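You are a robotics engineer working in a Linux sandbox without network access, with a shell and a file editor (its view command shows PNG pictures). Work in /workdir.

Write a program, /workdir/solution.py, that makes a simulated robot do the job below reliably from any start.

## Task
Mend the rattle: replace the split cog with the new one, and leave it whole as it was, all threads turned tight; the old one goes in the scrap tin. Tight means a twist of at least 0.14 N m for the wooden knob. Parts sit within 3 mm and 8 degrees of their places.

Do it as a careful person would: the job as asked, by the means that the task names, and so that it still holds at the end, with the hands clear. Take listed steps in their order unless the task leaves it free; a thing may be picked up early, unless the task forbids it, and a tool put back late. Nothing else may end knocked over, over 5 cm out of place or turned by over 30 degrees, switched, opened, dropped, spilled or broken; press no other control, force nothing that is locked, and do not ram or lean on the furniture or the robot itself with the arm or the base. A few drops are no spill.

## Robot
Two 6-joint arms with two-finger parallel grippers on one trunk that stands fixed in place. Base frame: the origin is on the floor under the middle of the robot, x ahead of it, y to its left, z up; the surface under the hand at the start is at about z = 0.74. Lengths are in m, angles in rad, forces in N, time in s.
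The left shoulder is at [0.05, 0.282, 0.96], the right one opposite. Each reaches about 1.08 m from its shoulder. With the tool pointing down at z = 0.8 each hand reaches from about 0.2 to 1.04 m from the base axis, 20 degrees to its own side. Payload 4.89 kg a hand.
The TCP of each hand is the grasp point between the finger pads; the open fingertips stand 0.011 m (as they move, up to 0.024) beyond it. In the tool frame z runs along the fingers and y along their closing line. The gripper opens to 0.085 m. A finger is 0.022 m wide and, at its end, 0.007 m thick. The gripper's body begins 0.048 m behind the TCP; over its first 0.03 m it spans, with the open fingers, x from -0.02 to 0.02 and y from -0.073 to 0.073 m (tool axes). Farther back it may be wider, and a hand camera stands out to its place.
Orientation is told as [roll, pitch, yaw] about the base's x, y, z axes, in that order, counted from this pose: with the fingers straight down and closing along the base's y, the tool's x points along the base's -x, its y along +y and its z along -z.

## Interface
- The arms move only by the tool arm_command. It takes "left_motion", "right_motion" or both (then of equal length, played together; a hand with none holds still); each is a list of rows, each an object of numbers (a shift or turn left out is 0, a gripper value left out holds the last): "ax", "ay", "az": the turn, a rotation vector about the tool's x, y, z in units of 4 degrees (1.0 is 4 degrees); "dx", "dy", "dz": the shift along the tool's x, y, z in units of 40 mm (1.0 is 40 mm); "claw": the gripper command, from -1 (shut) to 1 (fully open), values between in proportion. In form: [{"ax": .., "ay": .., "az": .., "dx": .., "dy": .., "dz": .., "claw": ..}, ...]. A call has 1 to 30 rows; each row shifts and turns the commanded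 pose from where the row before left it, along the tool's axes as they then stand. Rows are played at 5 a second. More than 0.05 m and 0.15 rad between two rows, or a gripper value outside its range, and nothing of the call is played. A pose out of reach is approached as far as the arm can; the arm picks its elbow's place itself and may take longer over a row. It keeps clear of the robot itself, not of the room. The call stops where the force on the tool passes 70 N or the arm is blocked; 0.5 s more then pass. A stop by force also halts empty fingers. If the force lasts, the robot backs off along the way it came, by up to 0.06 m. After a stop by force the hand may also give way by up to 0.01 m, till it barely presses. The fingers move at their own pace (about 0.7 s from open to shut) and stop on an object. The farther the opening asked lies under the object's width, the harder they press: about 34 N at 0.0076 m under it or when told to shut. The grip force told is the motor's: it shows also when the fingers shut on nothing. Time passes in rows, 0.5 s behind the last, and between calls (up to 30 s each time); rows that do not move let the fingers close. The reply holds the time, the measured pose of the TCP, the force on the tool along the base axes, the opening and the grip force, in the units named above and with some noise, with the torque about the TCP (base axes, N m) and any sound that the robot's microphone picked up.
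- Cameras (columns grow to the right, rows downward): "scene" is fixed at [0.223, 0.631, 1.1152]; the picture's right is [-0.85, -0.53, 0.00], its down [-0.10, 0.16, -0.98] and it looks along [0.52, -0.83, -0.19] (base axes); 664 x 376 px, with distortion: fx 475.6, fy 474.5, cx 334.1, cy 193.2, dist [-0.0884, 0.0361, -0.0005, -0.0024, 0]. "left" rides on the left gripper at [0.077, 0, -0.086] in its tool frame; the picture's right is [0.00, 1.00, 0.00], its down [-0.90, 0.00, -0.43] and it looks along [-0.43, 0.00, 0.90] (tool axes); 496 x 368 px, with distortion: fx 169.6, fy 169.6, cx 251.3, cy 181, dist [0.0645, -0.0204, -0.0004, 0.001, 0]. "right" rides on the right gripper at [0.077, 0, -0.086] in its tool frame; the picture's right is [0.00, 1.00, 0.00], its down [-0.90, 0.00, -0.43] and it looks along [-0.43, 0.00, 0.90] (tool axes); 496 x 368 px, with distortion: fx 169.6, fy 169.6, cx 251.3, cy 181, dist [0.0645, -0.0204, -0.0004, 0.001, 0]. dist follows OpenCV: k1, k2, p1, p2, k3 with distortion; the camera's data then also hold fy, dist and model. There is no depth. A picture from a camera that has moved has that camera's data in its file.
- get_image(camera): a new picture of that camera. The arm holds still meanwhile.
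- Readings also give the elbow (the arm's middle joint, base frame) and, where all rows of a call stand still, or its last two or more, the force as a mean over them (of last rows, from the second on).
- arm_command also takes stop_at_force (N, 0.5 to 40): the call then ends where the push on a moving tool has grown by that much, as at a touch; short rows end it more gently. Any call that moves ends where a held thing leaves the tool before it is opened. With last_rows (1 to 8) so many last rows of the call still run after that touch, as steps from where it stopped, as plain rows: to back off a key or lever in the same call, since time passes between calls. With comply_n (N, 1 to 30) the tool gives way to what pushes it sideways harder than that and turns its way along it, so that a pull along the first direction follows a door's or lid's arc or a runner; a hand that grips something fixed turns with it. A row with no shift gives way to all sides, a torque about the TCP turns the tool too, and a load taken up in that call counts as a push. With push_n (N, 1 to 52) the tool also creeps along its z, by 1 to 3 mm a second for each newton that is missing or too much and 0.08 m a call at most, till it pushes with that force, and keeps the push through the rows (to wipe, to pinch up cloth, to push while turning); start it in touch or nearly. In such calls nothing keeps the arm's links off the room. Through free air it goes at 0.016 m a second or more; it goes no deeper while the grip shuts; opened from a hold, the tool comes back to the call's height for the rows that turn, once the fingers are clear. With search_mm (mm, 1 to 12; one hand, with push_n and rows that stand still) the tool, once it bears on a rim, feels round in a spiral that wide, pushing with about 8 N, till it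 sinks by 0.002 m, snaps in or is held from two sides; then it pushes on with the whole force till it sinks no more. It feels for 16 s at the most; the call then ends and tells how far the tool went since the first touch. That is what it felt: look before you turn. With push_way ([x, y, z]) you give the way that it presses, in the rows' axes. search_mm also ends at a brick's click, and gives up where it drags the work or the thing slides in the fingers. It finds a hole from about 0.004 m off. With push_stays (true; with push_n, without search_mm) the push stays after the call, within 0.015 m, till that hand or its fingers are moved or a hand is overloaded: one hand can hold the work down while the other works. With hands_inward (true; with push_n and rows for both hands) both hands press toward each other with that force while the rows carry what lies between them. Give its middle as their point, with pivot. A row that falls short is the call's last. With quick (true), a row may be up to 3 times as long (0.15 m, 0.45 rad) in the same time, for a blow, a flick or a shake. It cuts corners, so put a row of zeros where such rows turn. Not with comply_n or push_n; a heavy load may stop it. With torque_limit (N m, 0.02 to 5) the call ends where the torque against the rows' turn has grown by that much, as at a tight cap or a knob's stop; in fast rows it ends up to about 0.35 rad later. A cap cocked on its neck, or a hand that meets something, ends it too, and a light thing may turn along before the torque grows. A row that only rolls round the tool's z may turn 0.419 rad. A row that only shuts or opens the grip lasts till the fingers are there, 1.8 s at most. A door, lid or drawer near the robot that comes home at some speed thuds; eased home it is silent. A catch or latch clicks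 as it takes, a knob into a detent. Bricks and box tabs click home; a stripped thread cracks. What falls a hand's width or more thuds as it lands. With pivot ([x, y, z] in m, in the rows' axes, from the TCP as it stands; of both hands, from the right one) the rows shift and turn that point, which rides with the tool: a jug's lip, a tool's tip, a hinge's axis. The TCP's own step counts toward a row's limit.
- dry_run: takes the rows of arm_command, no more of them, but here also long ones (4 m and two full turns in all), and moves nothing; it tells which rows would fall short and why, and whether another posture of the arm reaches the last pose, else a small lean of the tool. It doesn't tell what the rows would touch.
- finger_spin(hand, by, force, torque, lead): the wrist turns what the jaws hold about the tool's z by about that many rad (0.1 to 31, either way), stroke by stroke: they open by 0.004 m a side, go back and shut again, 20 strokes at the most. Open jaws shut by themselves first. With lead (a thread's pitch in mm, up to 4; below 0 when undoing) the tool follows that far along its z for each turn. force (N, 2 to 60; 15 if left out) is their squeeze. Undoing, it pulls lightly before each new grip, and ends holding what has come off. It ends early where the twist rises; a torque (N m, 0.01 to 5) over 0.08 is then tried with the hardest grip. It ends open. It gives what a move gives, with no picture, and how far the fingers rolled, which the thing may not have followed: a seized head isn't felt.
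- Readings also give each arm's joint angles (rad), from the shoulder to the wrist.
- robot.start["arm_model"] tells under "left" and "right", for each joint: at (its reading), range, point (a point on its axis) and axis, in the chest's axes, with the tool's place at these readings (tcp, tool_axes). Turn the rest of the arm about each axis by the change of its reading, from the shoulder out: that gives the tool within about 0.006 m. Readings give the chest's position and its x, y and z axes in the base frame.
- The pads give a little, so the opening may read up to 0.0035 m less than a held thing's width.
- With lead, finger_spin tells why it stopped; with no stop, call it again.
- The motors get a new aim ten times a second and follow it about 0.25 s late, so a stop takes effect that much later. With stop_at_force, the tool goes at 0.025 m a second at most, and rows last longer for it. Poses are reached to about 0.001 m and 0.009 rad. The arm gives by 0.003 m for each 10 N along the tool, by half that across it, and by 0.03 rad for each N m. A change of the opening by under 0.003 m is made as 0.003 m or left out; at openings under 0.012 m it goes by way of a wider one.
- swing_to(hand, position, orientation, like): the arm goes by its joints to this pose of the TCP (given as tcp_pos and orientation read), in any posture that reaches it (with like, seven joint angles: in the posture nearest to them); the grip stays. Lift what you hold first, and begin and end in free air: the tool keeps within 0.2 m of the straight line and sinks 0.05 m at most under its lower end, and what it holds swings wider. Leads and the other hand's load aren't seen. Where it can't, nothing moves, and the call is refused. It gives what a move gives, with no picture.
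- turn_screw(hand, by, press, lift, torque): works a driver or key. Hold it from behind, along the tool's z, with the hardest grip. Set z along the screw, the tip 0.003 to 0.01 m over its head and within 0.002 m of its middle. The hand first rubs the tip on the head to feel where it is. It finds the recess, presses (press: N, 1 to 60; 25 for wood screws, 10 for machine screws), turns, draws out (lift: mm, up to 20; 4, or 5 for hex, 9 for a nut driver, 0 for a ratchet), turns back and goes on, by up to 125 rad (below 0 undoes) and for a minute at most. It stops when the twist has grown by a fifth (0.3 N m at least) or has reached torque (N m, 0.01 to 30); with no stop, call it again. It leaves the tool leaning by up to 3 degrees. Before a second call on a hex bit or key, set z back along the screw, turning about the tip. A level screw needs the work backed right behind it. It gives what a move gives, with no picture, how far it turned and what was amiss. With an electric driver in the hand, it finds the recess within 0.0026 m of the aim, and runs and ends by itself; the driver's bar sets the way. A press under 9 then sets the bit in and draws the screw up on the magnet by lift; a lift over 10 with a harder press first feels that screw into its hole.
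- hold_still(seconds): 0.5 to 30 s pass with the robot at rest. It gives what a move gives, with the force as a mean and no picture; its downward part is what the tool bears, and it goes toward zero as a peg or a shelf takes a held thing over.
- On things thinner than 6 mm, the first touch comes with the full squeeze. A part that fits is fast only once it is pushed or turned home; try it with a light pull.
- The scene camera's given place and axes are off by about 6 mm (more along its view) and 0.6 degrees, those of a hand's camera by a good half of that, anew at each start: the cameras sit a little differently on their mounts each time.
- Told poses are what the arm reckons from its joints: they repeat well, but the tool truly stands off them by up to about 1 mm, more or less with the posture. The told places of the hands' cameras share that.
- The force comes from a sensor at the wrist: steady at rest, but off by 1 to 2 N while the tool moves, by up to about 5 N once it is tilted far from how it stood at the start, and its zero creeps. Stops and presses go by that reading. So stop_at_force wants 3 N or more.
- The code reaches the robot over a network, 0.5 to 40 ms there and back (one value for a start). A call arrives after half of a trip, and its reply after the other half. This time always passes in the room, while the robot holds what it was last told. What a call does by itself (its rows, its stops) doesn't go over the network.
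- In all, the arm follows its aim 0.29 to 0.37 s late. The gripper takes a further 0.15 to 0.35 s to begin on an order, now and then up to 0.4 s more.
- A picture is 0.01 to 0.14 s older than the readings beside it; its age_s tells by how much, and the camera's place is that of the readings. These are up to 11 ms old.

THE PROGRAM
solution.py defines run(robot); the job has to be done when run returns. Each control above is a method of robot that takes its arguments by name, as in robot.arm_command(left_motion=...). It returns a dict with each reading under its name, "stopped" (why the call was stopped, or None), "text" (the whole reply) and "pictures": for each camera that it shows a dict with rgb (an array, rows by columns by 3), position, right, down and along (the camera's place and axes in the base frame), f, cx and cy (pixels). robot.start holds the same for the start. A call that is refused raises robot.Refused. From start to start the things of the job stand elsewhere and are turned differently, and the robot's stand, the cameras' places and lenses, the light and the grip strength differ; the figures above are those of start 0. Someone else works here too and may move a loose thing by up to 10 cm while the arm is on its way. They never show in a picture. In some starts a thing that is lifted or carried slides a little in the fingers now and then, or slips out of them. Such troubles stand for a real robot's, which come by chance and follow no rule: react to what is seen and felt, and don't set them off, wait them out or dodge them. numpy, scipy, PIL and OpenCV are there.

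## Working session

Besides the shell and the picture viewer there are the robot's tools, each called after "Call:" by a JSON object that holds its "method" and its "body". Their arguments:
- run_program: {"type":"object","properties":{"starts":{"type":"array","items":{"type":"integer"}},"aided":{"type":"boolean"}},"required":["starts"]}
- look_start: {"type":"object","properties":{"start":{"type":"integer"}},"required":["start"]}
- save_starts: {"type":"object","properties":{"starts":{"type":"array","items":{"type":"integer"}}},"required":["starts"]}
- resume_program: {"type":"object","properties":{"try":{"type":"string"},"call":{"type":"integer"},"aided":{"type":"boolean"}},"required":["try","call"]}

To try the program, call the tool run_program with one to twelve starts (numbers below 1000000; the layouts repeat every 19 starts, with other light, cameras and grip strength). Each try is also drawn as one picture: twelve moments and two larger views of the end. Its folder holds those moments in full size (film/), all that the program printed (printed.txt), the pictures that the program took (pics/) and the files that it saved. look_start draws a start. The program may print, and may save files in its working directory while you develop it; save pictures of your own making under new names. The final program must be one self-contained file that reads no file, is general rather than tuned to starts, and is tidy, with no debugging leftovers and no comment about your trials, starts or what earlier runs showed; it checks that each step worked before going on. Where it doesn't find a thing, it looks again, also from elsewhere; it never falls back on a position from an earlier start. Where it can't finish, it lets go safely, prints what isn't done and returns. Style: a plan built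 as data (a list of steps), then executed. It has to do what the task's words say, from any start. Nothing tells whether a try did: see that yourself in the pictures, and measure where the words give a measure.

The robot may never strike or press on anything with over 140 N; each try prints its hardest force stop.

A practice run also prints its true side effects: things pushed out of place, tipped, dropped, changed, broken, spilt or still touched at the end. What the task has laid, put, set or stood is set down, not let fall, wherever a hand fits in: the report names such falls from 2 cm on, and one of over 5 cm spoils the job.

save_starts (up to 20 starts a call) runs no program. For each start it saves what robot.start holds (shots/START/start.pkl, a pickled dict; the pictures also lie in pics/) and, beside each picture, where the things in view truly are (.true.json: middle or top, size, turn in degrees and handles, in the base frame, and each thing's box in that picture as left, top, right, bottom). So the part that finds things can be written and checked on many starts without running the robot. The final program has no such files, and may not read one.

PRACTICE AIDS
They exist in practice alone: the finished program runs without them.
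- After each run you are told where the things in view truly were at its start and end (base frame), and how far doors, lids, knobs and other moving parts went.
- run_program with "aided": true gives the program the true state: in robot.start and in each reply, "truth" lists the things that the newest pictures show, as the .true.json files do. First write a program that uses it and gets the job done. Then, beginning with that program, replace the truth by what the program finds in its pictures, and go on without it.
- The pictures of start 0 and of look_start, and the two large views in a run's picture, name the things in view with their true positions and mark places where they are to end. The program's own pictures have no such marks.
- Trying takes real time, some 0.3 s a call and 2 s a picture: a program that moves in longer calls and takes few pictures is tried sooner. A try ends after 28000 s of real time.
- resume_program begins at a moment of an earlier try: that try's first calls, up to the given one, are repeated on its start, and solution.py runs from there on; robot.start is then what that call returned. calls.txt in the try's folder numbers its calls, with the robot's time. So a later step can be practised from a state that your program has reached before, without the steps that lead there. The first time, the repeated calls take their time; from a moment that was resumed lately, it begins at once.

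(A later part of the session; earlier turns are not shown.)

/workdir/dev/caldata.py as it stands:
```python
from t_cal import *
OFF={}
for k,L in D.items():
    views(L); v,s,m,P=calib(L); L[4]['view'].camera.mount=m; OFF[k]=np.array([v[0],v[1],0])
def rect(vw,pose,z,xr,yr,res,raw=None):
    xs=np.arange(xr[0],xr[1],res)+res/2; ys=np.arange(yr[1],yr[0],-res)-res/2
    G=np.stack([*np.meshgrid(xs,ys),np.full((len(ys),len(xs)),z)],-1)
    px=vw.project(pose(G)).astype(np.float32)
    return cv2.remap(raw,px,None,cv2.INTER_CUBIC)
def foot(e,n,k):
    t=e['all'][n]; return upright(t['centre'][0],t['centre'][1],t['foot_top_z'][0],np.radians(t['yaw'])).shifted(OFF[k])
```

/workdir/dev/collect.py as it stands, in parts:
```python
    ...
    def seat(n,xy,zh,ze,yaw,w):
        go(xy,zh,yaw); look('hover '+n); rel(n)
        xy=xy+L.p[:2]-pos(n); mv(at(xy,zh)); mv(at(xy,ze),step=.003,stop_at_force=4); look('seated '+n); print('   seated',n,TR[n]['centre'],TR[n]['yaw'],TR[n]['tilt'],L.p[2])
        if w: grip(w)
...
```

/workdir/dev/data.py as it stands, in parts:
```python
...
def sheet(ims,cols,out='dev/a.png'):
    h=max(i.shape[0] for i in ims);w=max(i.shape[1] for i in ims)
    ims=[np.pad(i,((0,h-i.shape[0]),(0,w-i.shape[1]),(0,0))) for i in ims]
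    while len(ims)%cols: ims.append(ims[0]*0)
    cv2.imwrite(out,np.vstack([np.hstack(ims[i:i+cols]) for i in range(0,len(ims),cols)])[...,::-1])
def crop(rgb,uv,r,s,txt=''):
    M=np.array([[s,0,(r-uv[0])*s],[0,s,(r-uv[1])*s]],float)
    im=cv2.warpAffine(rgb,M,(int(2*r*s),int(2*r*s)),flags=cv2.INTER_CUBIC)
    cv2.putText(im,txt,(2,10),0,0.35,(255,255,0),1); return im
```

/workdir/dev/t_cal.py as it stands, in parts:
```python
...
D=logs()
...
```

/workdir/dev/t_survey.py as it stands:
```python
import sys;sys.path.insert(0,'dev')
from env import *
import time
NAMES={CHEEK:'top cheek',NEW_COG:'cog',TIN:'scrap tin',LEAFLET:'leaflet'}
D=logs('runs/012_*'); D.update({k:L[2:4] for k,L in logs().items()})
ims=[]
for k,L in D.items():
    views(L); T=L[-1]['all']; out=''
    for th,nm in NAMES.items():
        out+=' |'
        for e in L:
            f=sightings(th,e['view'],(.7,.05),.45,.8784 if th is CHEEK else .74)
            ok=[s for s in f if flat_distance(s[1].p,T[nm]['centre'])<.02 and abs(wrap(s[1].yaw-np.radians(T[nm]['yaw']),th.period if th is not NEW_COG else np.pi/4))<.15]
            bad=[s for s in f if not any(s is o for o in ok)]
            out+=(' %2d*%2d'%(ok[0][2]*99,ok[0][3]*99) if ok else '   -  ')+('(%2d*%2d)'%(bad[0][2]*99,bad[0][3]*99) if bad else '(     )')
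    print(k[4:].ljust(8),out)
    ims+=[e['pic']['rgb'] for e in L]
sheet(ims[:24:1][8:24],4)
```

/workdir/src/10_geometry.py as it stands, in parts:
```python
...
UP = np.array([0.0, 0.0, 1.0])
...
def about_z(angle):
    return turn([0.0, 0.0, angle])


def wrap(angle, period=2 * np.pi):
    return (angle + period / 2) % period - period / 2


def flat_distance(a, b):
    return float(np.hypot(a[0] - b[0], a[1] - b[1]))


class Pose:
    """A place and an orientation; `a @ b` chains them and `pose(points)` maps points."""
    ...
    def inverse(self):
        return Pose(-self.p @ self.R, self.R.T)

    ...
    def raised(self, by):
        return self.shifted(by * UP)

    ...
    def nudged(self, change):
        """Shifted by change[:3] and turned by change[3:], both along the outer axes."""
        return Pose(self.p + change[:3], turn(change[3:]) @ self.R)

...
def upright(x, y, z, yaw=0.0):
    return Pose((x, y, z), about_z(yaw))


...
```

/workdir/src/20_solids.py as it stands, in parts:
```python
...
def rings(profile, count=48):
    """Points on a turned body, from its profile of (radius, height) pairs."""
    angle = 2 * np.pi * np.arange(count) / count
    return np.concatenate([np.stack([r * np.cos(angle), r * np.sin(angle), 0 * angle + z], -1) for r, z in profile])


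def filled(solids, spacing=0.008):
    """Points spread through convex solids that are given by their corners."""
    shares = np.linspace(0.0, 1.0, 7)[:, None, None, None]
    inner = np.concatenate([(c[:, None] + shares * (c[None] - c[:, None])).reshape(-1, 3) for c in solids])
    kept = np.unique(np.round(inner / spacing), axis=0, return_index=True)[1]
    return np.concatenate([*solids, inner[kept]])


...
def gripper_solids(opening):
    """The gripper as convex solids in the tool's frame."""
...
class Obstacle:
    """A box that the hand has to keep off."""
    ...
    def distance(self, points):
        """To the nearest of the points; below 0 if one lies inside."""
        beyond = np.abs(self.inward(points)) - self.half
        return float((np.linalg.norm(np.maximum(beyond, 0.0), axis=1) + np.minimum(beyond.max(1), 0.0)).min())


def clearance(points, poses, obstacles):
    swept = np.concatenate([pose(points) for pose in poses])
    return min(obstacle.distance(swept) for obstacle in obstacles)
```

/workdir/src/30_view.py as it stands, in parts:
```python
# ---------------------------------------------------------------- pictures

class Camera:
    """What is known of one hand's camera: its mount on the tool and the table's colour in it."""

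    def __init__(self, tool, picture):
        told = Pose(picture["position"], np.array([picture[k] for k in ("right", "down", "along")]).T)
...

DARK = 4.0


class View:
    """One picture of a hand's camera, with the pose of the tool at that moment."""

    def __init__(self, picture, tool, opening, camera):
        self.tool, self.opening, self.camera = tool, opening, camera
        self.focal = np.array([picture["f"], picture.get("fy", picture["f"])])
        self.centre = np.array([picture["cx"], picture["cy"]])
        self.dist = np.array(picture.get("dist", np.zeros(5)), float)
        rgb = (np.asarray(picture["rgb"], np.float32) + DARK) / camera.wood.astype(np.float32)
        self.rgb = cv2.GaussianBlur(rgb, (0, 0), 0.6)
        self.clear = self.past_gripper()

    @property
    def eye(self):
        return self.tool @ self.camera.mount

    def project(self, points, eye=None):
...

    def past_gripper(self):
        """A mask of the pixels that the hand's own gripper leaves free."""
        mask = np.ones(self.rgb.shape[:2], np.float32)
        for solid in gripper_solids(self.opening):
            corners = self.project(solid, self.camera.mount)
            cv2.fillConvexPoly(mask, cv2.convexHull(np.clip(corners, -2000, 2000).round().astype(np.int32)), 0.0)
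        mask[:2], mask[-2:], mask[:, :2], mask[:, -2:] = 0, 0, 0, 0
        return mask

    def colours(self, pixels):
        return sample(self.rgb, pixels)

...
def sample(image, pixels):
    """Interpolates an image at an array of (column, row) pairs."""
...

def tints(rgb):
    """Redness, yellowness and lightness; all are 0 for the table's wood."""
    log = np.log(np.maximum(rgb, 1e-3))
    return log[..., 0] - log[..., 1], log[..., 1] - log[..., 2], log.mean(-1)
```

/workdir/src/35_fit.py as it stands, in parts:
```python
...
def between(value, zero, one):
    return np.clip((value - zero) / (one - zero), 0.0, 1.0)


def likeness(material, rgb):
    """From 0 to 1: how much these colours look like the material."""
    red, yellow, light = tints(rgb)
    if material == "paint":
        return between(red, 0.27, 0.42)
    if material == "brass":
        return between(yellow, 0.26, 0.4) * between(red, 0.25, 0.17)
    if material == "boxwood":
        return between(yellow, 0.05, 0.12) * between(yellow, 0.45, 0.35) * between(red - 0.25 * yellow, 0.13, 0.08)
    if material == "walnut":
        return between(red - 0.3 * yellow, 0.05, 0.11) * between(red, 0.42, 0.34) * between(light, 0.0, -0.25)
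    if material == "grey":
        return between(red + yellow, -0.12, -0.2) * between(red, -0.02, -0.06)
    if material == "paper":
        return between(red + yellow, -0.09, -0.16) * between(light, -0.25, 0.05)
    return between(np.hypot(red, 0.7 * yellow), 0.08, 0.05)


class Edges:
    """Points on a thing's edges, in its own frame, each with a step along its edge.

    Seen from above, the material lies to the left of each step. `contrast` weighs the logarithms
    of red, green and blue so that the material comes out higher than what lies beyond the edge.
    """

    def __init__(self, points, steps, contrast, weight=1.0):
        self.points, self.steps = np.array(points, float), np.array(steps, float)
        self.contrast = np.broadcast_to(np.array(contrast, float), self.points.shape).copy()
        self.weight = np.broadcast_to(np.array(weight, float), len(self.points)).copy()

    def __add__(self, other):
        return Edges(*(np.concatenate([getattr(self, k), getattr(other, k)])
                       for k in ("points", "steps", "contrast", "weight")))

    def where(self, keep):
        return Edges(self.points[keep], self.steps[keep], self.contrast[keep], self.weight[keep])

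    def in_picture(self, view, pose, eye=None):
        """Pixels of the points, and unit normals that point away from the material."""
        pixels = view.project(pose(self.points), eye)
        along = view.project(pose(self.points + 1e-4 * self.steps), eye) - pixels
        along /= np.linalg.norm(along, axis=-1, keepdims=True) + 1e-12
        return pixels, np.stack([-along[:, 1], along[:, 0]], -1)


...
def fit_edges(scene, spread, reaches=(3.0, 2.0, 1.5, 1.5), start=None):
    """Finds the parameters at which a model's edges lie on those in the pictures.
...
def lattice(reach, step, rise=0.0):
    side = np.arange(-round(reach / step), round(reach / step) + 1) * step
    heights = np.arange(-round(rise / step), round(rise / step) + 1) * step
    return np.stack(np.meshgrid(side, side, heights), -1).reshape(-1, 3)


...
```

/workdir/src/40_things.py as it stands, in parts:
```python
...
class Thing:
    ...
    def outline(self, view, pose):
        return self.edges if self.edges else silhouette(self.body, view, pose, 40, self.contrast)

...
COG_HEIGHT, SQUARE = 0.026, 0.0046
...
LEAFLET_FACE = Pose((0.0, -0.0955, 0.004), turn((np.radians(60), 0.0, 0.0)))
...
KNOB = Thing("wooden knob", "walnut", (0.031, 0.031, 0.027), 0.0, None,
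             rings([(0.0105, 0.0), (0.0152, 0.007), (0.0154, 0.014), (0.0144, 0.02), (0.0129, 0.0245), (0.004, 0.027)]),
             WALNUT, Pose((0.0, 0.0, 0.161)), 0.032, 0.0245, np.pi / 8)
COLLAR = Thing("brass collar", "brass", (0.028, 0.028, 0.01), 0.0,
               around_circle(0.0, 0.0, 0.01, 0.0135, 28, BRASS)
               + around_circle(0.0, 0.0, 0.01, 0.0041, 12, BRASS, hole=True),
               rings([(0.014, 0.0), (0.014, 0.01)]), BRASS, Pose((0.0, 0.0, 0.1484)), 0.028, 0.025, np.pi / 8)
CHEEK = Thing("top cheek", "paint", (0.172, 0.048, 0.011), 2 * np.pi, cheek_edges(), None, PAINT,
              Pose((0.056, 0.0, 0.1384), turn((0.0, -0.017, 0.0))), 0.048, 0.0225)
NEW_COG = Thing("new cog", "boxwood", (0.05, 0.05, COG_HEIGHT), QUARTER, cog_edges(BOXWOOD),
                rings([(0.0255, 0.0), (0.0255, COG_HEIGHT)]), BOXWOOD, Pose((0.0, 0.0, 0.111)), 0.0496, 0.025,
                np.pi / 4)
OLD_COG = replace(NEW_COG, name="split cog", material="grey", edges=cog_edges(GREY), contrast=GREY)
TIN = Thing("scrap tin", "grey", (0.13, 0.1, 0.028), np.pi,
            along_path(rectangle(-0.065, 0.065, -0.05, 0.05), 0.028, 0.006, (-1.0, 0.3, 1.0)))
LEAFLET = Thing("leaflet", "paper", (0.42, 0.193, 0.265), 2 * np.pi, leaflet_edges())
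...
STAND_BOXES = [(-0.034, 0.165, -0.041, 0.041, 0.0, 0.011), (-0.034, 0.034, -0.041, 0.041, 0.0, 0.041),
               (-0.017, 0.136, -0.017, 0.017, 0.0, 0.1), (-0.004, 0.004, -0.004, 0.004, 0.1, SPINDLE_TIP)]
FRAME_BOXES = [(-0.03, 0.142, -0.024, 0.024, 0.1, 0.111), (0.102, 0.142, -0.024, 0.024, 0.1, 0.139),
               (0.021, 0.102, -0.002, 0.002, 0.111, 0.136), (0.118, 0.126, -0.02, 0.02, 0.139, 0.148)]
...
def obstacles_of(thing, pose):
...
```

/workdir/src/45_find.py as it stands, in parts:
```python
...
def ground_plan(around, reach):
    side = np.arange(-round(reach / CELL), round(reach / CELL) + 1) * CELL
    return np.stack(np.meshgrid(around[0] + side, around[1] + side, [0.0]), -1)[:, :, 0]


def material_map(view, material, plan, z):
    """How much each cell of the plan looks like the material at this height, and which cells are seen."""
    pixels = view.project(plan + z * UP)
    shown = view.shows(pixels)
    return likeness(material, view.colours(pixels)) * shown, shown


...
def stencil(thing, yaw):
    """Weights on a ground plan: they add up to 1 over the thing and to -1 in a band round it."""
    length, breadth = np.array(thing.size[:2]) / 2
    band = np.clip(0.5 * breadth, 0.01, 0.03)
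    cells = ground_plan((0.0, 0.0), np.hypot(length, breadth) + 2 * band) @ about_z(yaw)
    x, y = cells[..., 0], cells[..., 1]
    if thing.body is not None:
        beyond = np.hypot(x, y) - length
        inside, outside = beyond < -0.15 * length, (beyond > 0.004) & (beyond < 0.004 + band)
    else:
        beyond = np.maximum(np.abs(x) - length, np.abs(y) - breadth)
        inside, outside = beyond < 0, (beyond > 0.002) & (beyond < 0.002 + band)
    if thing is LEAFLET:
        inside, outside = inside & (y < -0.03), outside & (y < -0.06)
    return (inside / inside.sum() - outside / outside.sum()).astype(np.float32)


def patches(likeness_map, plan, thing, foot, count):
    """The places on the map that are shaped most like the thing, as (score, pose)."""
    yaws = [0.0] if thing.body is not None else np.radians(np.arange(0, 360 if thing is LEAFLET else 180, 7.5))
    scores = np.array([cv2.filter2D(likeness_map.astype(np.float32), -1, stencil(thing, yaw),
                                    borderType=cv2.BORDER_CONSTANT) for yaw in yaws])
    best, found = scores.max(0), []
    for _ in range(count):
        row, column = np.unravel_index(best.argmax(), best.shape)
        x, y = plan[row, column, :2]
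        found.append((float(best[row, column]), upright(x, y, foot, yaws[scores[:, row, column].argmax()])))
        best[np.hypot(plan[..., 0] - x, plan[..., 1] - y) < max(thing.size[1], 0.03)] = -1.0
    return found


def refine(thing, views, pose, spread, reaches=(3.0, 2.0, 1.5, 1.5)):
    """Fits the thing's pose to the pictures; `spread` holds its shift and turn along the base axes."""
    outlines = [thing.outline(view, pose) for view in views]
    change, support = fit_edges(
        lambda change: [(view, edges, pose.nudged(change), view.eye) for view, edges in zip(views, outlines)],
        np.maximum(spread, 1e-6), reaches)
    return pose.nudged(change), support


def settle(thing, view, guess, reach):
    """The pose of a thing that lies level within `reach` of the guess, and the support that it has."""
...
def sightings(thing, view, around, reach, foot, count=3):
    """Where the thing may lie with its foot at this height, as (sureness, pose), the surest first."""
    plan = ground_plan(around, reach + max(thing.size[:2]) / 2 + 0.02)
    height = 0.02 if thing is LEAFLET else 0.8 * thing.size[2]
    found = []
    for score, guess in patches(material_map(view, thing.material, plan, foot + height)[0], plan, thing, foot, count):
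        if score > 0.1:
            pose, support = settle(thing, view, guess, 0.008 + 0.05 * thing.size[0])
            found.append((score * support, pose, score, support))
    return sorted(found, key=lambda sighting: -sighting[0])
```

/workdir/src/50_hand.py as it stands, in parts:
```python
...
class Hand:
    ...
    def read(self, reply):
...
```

```bash
cd /workdir; python - <<'EOF'
s=open('src/30_view.py').read()
i=s.index('def tints(')
s=s[:i]+'''def tints(rgb):
    """Redness, yellowness and lightness. The first two are 0 for the table's wood, in shadow too."""
    log = np.log(np.maximum(rgb, 1e-3))
    light = log.mean(-1)
    shade = np.minimum(light, 0.0)
    return log[..., 0] - log[..., 1] + 0.04 * shade, log[..., 1] - log[..., 2] + 0.125 * shade, light


'''
s=s.replace('''    def colours(self, pixels):''','''    def hide(self, solid):
        """Takes the pixels of a convex solid, given in the tool's frame, for hidden."""
        corners = np.clip(self.project(solid, self.camera.mount), -2000, 2000).round().astype(np.int32)
        cv2.fillConvexPoly(self.clear, cv2.convexHull(corners), 0.0)

    def colours(self, pixels):''')
i=s.index('    def past_gripper'); j=s.index('    def hide')
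s=s[:i]+s[j:]
s=s.replace('''        self.clear = self.past_gripper()
''','''        self.clear = np.pad(np.ones(np.subtract(rgb.shape[:2], 4), np.float32), 2)
        for solid in gripper_solids(opening):
            self.hide(solid)
''').replace("self.tool, self.opening, self.camera = tool, opening, camera","self.tool, self.camera = tool, camera")
s=s.replace("\nDARK = 4.0\n\n\n","\n").replace("# ---------------------------------------------------------------- pictures\n\n","# ---------------------------------------------------------------- pictures\n\nDARK = 4.0  # added to each colour, so that the logarithms of dark pixels stay calm\n\n\n")
open('src/30_view.py','w').write(s)
s=open('src/35_fit.py').read()
i=s.index('    if material == "paint"'); j=s.index('class Edges')
s=s[:i]+'''    if material == "paint":
        return between(red - 0.7 * yellow, 0.3, 0.42)
    if material == "brass":
        return between(yellow + 0.4 * np.maximum(light - 0.3, 0.0), 0.28, 0.4) * between(red, 0.25, 0.17)
    if material == "boxwood":
        return between(yellow, 0.05, 0.12) * between(yellow, 0.45, 0.35) * between(red - 0.25 * yellow, 0.13, 0.08)
    if material == "walnut":
        return (between(red - 0.3 * yellow, 0.05, 0.11) * between(red - 0.7 * yellow, 0.42, 0.32)
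                * between(light, 0.0, -0.25))
    if material == "grey":
        return between(red + yellow, -0.12, -0.2) * between(red, -0.02, -0.06) * between(red, -0.3, -0.22)
    if material == "paper":
        return between(red + yellow, -0.09, -0.16) * between(red, -0.24, -0.18) * between(light, -0.3, 0.0)
    return between(np.hypot(red, 0.7 * yellow), 0.09, 0.06)


'''+s[j:]
open('src/35_fit.py','w').write(s)
s=open('src/45_find.py').read()
s=s.replace('''    if thing is LEAFLET:
        inside, outside = inside & (y < -0.03), outside & (y < -0.06)
''','').replace("np.radians(np.arange(0, 360 if thing is LEAFLET else 180, 7.5))","np.radians(np.arange(0, 180, 7.5))")
s=s.replace('''    height = 0.02 if thing is LEAFLET else 0.8 * thing.size[2]
''','''    height = 0.8 * thing.size[2]
''')
s=s.replace('''def refine(thing, views, pose, spread, reaches=(3.0, 2.0, 1.5, 1.5)):
    """Fits the thing's pose to the pictures; `spread` holds its shift and turn along the base axes."""
    outlines = [thing.outline(view, pose) for view in views]
    change, support = fit_edges(
        lambda change: [(view, edges, pose.nudged(change), view.eye) for view, edges in zip(views, outlines)],
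        np.maximum(spread, 1e-6), reaches)
    return pose.nudged(change), support
''','''def refine(thing, views, pose, spread, reaches=(3.0, 2.0, 1.5, 1.5), axes=np.eye(3), start=None):
    """Fits the thing's pose to the pictures; `spread` holds its shift and turn along the given axes."""
    outlines = [thing.outline(view, pose) for view in views]

    def changed(change):
        return pose.nudged(np.concatenate([axes @ change[:3], axes @ change[3:]]))

    change, support = fit_edges(
        lambda change: [(view, edges, changed(change), view.eye) for view, edges in zip(views, outlines)],
        np.maximum(spread, 1e-6), reaches, start)
    return changed(change), support
''')
s+='''def find_leaflet(views, rattle):
    """The pose of the leaflet that leans on its prop somewhere near, facing the robot; None if there is none."""
    x, y = np.meshgrid(np.arange(-0.27, 0.28, 0.06), [-0.03, 0.015, 0.07, 0.15, 0.23])
    sign = np.where((np.abs(x) < 0.22) & (y > 0), 1.0, -1.0).ravel()
    face = LEAFLET_FACE(np.stack([0.93 * x, y, 0 * x], -1).reshape(-1, 3))
    face[:, 2] = np.maximum(face[:, 2], 0.0)
    places = rattle.p + lattice(0.3, 0.02) + (0.25, 0.0, 0.0)
    paper = [cv2.blur((likeness("paper", view.rgb) - 0.4) * view.clear, (5, 5)) for view in views]
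    score, pose = 0.0, None
    for yaw in np.radians(np.arange(-150, -29, 6)):
        points = places[:, None] + face @ about_z(yaw).T
        scores = sum(sample(image, view.project(points)) @ sign for view, image in zip(views, paper))
        if scores.max() > score:
            score, pose = scores.max(), Pose(places[scores.argmax()], about_z(yaw))
    if pose is None:
        return None
    pose, support = refine(LEAFLET, views, pose, (0.02, 0.02, 0.0, 0.0, 0.0, 0.1), (12.0, 8.0, 5.0, 3.0, 2.0))
    return pose if support > 0.3 else None


def knob_end_first(view, cheek):
    """The cheek's pose, turned if need be so that its spindle hole lies at the end with the knob."""
    knob = CHEEK.seat.inverse() @ KNOB.seat.raised(0.015)
    ways = [cheek, cheek @ Pose(R=about_z(np.pi))]
    paint = [likeness("paint", view.colours(view.project((way @ knob)(rings([(0.008, 0.0)], 8))))).mean()
             for way in ways]
    return ways[int(np.argmin(paint))]


'''
open('src/45_find.py','w').write(s)
s=open('dev/t_survey.py').read()
s=s.replace(",LEAFLET:'leaflet'}","}").replace("T=L[-1]['all'];","T=L[-1]['all']; T.setdefault('scrap tin',dict(centre=[.68,-.29],yaw=90));")
s=s.replace("            ok=[","            if th is CHEEK: f=[(a,knob_end_first(e['view'],b),c,d) for a,b,c,d in f]\n            ok=[")
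s=s.replace("    print(k[4:].ljust(8),out)","    t0=time.time(); p=find_leaflet([e['view'] for e in L],upright(*T['rattle frame']['centre'][:2],.74)); t=T['leaflet']\n    print(k[4:].ljust(8),out,None if p is None else (np.round((p.p-t['centre'])[:2]*1000),round(np.degrees(p.yaw)-t['yaw'])),round(time.time()-t0,1))").replace("sheet(ims[:24:1][8:24],4)","")
open('dev/t_survey.py','w').write(s)
EOF
python dev/t_survey.py
```

```text
start19   | 58*69(41*45) 88*83(65*52) | 98*96(30*14) 97*95(24*42) | 85*92(52*42) 83*78(59*37) (array([-8.,  2.]), 0) 0.1
start20   | 68*71(46*50) 84*63(60*35) | 83*90(25*27)   -  (22*27) | 94*92(52*40) 92*68(78*28) (array([-2., -4.]), -1) 0.1
start22   | 84*78(61*43) 75*45(47*45) | 96*96(21*10)   -  (25*21) | 86*56(49*38) 75*72(58*29) (array([-3., -6.]), 0) 0.1
start23   | 81*77(58*55) 82*45(59*40) | 95*96(20*22)   -  (26*17) | 92*74(51*48) 89*86(62*25) (array([-4., -1.]), 0) 0.1
start25   | 82*73(61*53) 78*60(56*35) | 96*97(80*17) 96*94(43*21) | 95*97(56*48)   -  (56*32) (array([-6., -1.]), 0) 0.1
start26   | 83*71(60*46) 70*53(50*44) | 96*99(28*26) 96*96(31*27) | 91*84(59*53) 73*83(76*18) (array([-10.,  -3.]), 0) 0.1
start27   | 82*74(58*53) 84*63(62*29) | 92*96(67*42) 88*99(36*22) | 95*93(53*49)   -  (76*22) (array([ 2., -2.]), 0) 0.1
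start28   | 61*35(65*47) 84*76(60*45) | 34*52(     ) 88*97(38*17) | 90*82(54*33) 90*96(52*44) (array([-5., -4.]), -1) 0.1
start30   | 84*61(62*39)   -  (34*43) | 96*94(     )   -  (20*16) | 89*50(58*36)   -  (52*53) (array([-5.,  3.]), 0) 0.1
start33   | 58*57(45*26) 86*82(66*50) | 96*95(69*18) 94*99(46*21) | 89*93(53*42) 87*90(61*31) (array([-1.,  3.]), 0) 0.1
start35   | 68*76(59*43) 86*84(65*49) | 95*99(42*22) 95*99(43*29) | 88*97(55*36) 84*97(63*17) (array([-0.,  1.]), 0) 0.1
start37   | 64*52(43*34) 83*86(59*53) | 80*97(11*35) 94*99(55*38) | 95*94(55*50) 96*97(67*53) (array([2., 2.]), 0) 0.1
start10   | 80*73(57*48) 87*68(64*35) | 97*96(26*21) 97*99(37*22) | 86*52(53*33) 81*49(53*20) (array([ -3., -11.]), 1) 0.1
start13   | 66*61(53*36) 87*88(68*48) | 60*71(41*16) 95*97(     ) | 96*96(55*37) 95*92(65*56) (array([-6.,  1.]), 0) 0.1
start2    | 83*69(62*43) 53*54(37*42) |   -  (54*13)   -  (30*24) | 91*96(54*44) 74*40(53*25) (array([-2.,  1.]), 0) 0.1
start0    | 67*68(43*48) 83*84(65*51) | 97*96(35*25) 87*87(     ) | 89*88(49*33) 85*93(63*60) (array([-2., -0.]), 0) 0.1
start12   | 81*68(58*46) 87*77(64*43) | 91*96(     ) 96*96(19*18) | 92*93(59*40) 87*92(55*30) (array([1., 1.]), 0) 0.1
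start15   | 63*68(40*41) 86*77(69*46) | 90*95(32*19) 88*94(49*14) | 92*73(53*58) 92*74(58*37) (array([ 3., -4.]), 0) 0.1
start18   | 56*56(33*24) 80*86(57*50) | 87*97(     ) 92*99(52*18) | 96*96(61*36) 96*88(54*26) (array([-1.,  0.]), -1) 0.1
start5    | 84*84(62*50) 80*59(63*36) | 95*91(28*25) 91*86(22*21) | 86*95(51*38)   -  (52*42) (array([-0.,  0.]), 0) 0.1Traceback (most recent call last):
  File "/workdir/dev/t_survey.py", line 17, in <module>
    t0=time.time(); p=find_leaflet([e['view'] for e in L],upright(*T['rattle frame']['centre'][:2],.74)); t=T['leaflet']
                                                                                                            ~^^^^^^^^^^^
KeyError: 'leaflet'
```

```bash
cd /workdir; cat > src/60_bench.py <<'EOF'
# ---------------------------------------------------------------- the bench as the robot knows it

TABLE_HEIGHT = 0.74  # roughly; a touch on the rattle tells better
SURE = 0.4


class Bench:
    """Where everything lies. `stand` and `frame` have their origin on the spindle, at the table's height."""

    def __init__(self):
        self.table = TABLE_HEIGHT
        self.stand = self.frame = None
        self.places = {}
        self.overviews = []

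    def set_rattle(self, cheek):
        spindle = cheek @ CHEEK.seat.inverse()
        self.stand = self.frame = upright(*spindle.p, spindle.yaw)
        self.table = spindle.p[2]
        self.places.update({part: self.seat_of(part) for part in (OLD_COG, CHEEK, COLLAR, KNOB)})

    def seat_of(self, part):
        return (self.frame if part is CHEEK else self.stand) @ part.seat

    def obstacles(self, but=None):
        found = [Obstacle(Pose((0.0, 0.0, self.table)), -2.0, 2.0, -2.0, 2.0, -0.1, -0.02)]
        if self.stand:
            found += [Obstacle(self.stand, *box) for box in STAND_BOXES]
            found += [Obstacle(self.frame, *box) for box in FRAME_BOXES]
        return found + [box for thing, pose in self.places.items() if thing is not but
                        for box in obstacles_of(thing, pose)]

    def spot(self, thing, view, around, reach, foot):
        """The surest sighting of the thing that is no picture on the leaflet, as (sureness, pose)."""
        leaflet = obstacles_of(LEAFLET, self.places[LEAFLET]) if LEAFLET in self.places else []
        for sureness, pose in sightings(thing, view, around, reach, foot):
            line_of_sight = np.linspace(view.eye.p, pose.p, 60)
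            if all(box.distance(line_of_sight) > 0 for box in leaflet):
                return sureness, pose
        return 0.0, None

    def free_places(self, part):
        """Poses on bare table, well clear of everything and of the table's edges, the handiest first."""
        plan = ground_plan(self.stand.p, 0.45)
        maps = [material_map(view, "table", plan, self.table) for view in self.overviews]
        bare = cv2.blur(np.max([wood for wood, _ in maps], 0).astype(np.float32), (49, 49),
                        borderType=cv2.BORDER_CONSTANT)
        spots = plan[::8, ::8][bare[::8, ::8] > 0.93] + self.table * UP
        handy = self.stand.p + (-0.04, 0.1, 0.0)
        obstacles, points = self.obstacles(but=part)[1:], filled([part.solid], 0.015)
        for spot in sorted(spots, key=lambda spot: np.linalg.norm((spot - handy) * (2.0, 1.0, 0.0))):
            pose = Pose(spot)
            if clearance(points, [pose], obstacles) > 0.05:
                yield pose


EOF
python - <<'EOF'
s=open('/workdir/src/45_find.py').read()
s=s.replace("found.append((score * support, pose, score, support))","found.append((score * support, pose))")
open('/workdir/src/45_find.py','w').write(s)
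s=open('/workdir/src/40_things.py').read()
s=s.replace('''             rings([(0.0105, 0.0), (0.0152, 0.007), (0.0154, 0.014), (0.0144, 0.02), (0.0129, 0.0245), (0.004, 0.027)]),''','''             rings([(0.0105, 0.0), (0.0152, 0.007), (0.0154, 0.014), (0.0144, 0.02), (0.0129, 0.0245),
                    (0.004, 0.027)], 24),''').replace("rings([(0.014, 0.0), (0.014, 0.01)])","rings([(0.014, 0.0), (0.014, 0.01)], 24)").replace("rings([(0.0255, 0.0), (0.0255, COG_HEIGHT)])","rings([(0.0255, 0.0), (0.0255, COG_HEIGHT)], 24)")
open('/workdir/src/40_things.py','w').write(s)
EOF
cat > dev/t_close.py <<'EOF'
import sys;sys.path.insert(0,'dev')
from caldata import *
TH={'cog':NEW_COG,'top cheek':CHEEK,'brass collar':COLLAR,'wooden knob':KNOB,'split cog':OLD_COG,'scrap tin':TIN}
def show(tag,n,reach=.1):
    print(tag,n)
    out=[]
    for k,L in D.items():
        for e in [e for e in L if e['tag']==tag][-1:]:
            P=foot(e,n,k); th=TH[n]; z=P.p[2]+(.001 if th is CHEEK and P.p[2]>.8 else 0)
            f=sightings(th,e['view'],P.p,reach,z)
            if not f: out.append('none'); continue
            s,p=f[0]; d=e['view'].tool.R.T@(p.p-P.p)*1000; o=[q for q,pp in f[1:] if flat_distance(pp.p,p.p)>.05]
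            out.append('%.2f(%.2f) %.1f,%.1f,%d'%(s,o[0] if o else 0,d[0],d[1],round(np.degrees(wrap(p.yaw-P.yaw,th.period))) if th.period else 0))
    print('   ',' | '.join(out))
if __name__=='__main__':
  for n in('cog','top cheek','brass collar','wooden knob'):
    show('high '+n,n); show('pregrasp '+n,n)
  show('on rattle brass collar','brass collar',.02); show('on rattle top cheek','top cheek',.02); show('open old','split cog',.02); show('open new','cog',.02); show('scrapped','split cog',.06); show('over tin','scrap tin'); show('scrapped','scrap tin'); show('end','wooden knob',.02)
EOF
python dev/t_close.py
```

```text
high cog cog
    0.97(0.00) -0.5,0.3,0 | 0.94(0.00) 0.3,0.4,0 | 0.90(0.00) -0.7,-0.3,0 | 0.96(0.00) 0.6,0.6,0 | 0.90(0.13) -0.0,0.2,0 | 0.97(0.00) 0.6,-0.2,0 | 0.90(0.00) -0.7,0.1,-1 | 0.91(0.00) 0.0,-0.6,0
pregrasp cog cog
    0.87(0.00) -0.2,-0.7,0 | 0.86(0.00) -0.2,0.3,0 | 0.94(0.00) -0.5,-0.2,0 | 0.97(0.00) -0.8,-0.3,0 | 0.76(0.00) -0.6,-0.0,0 | 0.95(0.00) -0.2,0.1,0 | 0.79(0.00) -0.5,-0.0,-1 | 0.85(0.00) -0.2,-0.6,-1
high top cheek top cheek
    1.00(0.00) -0.6,0.2,0 | 1.00(0.00) -0.2,0.3,0 | 1.00(0.00) -1.3,0.6,0 | 1.00(0.00) -0.4,0.3,0 | 0.96(0.00) 0.3,-0.3,0 | 0.99(0.00) 0.8,-0.1,0 | 1.00(0.00) -1.1,0.2,-1 | 1.00(0.00) -0.5,-0.1,0
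pregrasp top cheek top cheek
    0.92(0.00) 0.4,-0.1,0 | 1.00(0.00) -0.2,0.1,0 | 0.97(0.00) -0.8,0.4,0 | 0.98(0.00) -0.5,-0.6,0 | 0.98(0.00) 0.1,-0.6,0 | 0.99(0.00) 0.6,-0.6,0 | 1.00(0.00) -0.1,0.2,-1 | 1.00(0.00) -0.7,-0.2,0
high brass collar brass collar
    0.64(0.00) -0.5,0.3,0 | 0.90(0.00) 0.7,0.3,0 | 0.92(0.00) 0.2,-0.0,0 | 0.85(0.00) 0.2,0.4,0 | 0.75(0.00) 0.4,0.5,0 | 0.78(0.00) 1.0,0.2,0 | 0.75(0.00) -0.2,0.9,0 | 0.98(0.00) 0.4,0.3,0
pregrasp brass collar brass collar
    0.17(0.00) 5.0,-0.9,0 | 0.82(0.00) 0.3,0.2,0 | 0.55(0.00) 3.7,-0.6,0 | 0.74(0.00) -0.2,-0.5,0 | 0.54(0.00) -0.6,-0.0,0 | 0.57(0.00) -0.1,0.4,0 | 0.64(0.00) 0.6,-0.5,0 | 0.81(0.00) 0.1,0.2,0 | 0.81(0.00) -0.1,0.3,0
high wooden knob wooden knob
    0.74(0.13) -0.6,-0.3,0 | 0.72(0.15) 0.1,-1.1,0 | 0.81(0.20) -0.2,0.0,0 | 0.64(0.18) -0.2,-0.9,0 | 0.41(0.29) -1.1,-1.2,0 | 0.78(0.15) -0.1,-1.0,0 | 0.78(0.16) -1.9,0.2,0 | 0.95(0.18) -0.3,-0.7,0
pregrasp wooden knob wooden knob
    0.85(0.17) 0.2,0.4,0 | 0.78(0.20) 0.5,-0.3,0 | 0.85(0.20) 0.7,-0.1,0 | 0.80(0.18) 0.5,-0.7,0 | 0.39(0.00) 0.4,0.1,0 | 0.62(0.23) -2.4,0.2,0 | 0.80(0.17) 0.3,-0.9,0 | 0.93(0.15) 0.4,0.8,0 | 0.90(0.26) 0.3,-0.5,0
on rattle brass collar brass collar
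    0.30(0.00) 0.0,-0.0,0 | 0.52(0.00) -1.4,0.6,0 | 0.44(0.00) -0.8,0.0,0 | 0.39(0.00) -1.2,-1.0,0 | 0.33(0.00) -1.9,1.5,0 | 0.43(0.00) -0.7,0.5,0 | 0.50(0.00) -1.2,-1.0,0 | 0.45(0.00) -1.4,0.1,0 | 0.57(0.00) -1.1,0.2,0
on rattle top cheek top cheek
    0.79(0.00) -2.9,0.1,0 | 0.76(0.00) -0.3,-0.3,0 | 0.77(0.00) 0.1,0.2,0 | 0.79(0.00) -0.2,-0.9,0 | 0.74(0.00) -0.3,0.1,0 | 0.75(0.00) -0.5,0.2,0 | 0.76(0.00) -0.5,-1.2,0 | 0.73(0.00) -0.1,0.5,0 | 0.77(0.00) -0.2,-0.2,0
open old split cog
    0.67(0.00) 0.3,0.0,-1 | 0.75(0.06) 0.0,0.2,-45 | 0.70(0.00) 0.2,0.0,-45 | 0.72(0.00) -0.7,-0.2,44 | 0.72(0.11) -0.7,0.1,0 | 0.71(0.02) -0.5,-0.2,-1 | 0.69(0.00) -0.3,0.8,44 | 0.69(0.00) -0.2,0.1,45
open new cog
    0.63(0.00) 0.5,0.9,0 | 0.65(0.00) -0.5,0.0,0 | 0.65(0.00) 0.1,0.3,1 | 0.64(0.00) -1.0,0.7,0 | 0.63(0.00) -0.5,-0.0,0 | 0.61(0.00) -0.2,0.5,0 | 0.59(0.00) 0.5,0.7,0 | 0.65(0.00) -0.4,-0.1,0
scrapped split cog
    0.13(0.07) -47.9,40.8,19 | 0.10(0.09) 87.8,-96.6,10 | 0.11(0.07) -47.9,42.7,-31 | 0.60(0.07) -0.2,-0.7,0 | 0.14(0.12) -47.0,40.1,-21 | 0.11(0.09) -51.5,-17.4,-16 | 0.17(0.09) 69.2,-75.1,-5 | 0.59(0.11) -0.0,-0.3,0
over tin scrap tin
    0.53(0.25) 0.4,0.3,0 | 0.52(0.10) 0.3,-0.4,0 | 0.55(0.08) 0.0,0.4,0 | none | 0.60(0.13) 0.0,0.9,0 | 0.54(0.09) -0.0,-0.7,0 | 0.51(0.11) -0.2,0.2,0 | none
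scrapped scrap tin
    0.80(0.27) -0.1,0.4,0 | 0.83(0.12) -0.1,-0.7,0 | 0.84(0.00) -0.2,0.2,0 | none | 0.85(0.15) -0.1,0.4,1 | 0.88(0.07) -0.2,-0.9,0 | 0.75(0.13) -0.3,0.4,0 | none
end wooden knob
    0.47(0.12) 0.5,0.2,0 | 0.65(0.10) 0.5,-0.1,0 | 0.51(0.07) 0.3,-0.5,0 | 0.57(0.10) -0.1,-0.6,0 | 0.52(0.07) 0.0,-0.4,0 | 0.25(0.08) 5.8,-3.7,0 | 0.58(0.10) 0.5,-0.5,0 | 0.58(0.00) 0.3,-0.4,0
```

```bash
cd /workdir; cat > dev/t_z.py <<'EOF'
import sys;sys.path.insert(0,'dev')
from t_close import *
ims=[]
for k,tag,n in [('010_start10','pregrasp ','brass collar'),('010_start2','pregrasp ','brass collar'),('011_start12','pregrasp ','brass collar'),('011_start15','pregrasp ','brass collar'),('010_start10','on rattle ','brass collar'),('011_start12','pregrasp ','wooden knob'),('011_start15','pregrasp ','wooden knob'),('011_start18','end','wooden knob'),('011_start5','hover ','wooden knob'),('011_start15','hover ','wooden knob'),('011_start5','hover ','brass collar'),('011_start15','hover ','brass collar'),('010_start10','grasped ','brass collar'),('011_start15','grasped ','wooden knob'),('011_start5','seated ','wooden knob')]:
    e=[e for e in D[k] if e['tag'] in(tag,tag+n)][-1]; P=foot(e,n,k); v=e['view']; c=v.project(P([0,0,.01])); th=TH[n]
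    p=settle(th,v,P,.008)[0]
    im=crop(e['pic']['rgb'],c,32,6,k+tag)
    for q in v.project(p(th.outline(v,p).points)): cv2.circle(im,tuple(((q-c+32)*6).round().astype(int).tolist()),1,(0,255,0),-1)
    ims.append(im)
sheet(ims,5)
EOF
python dev/t_z.py
```

```text
(no output)
```

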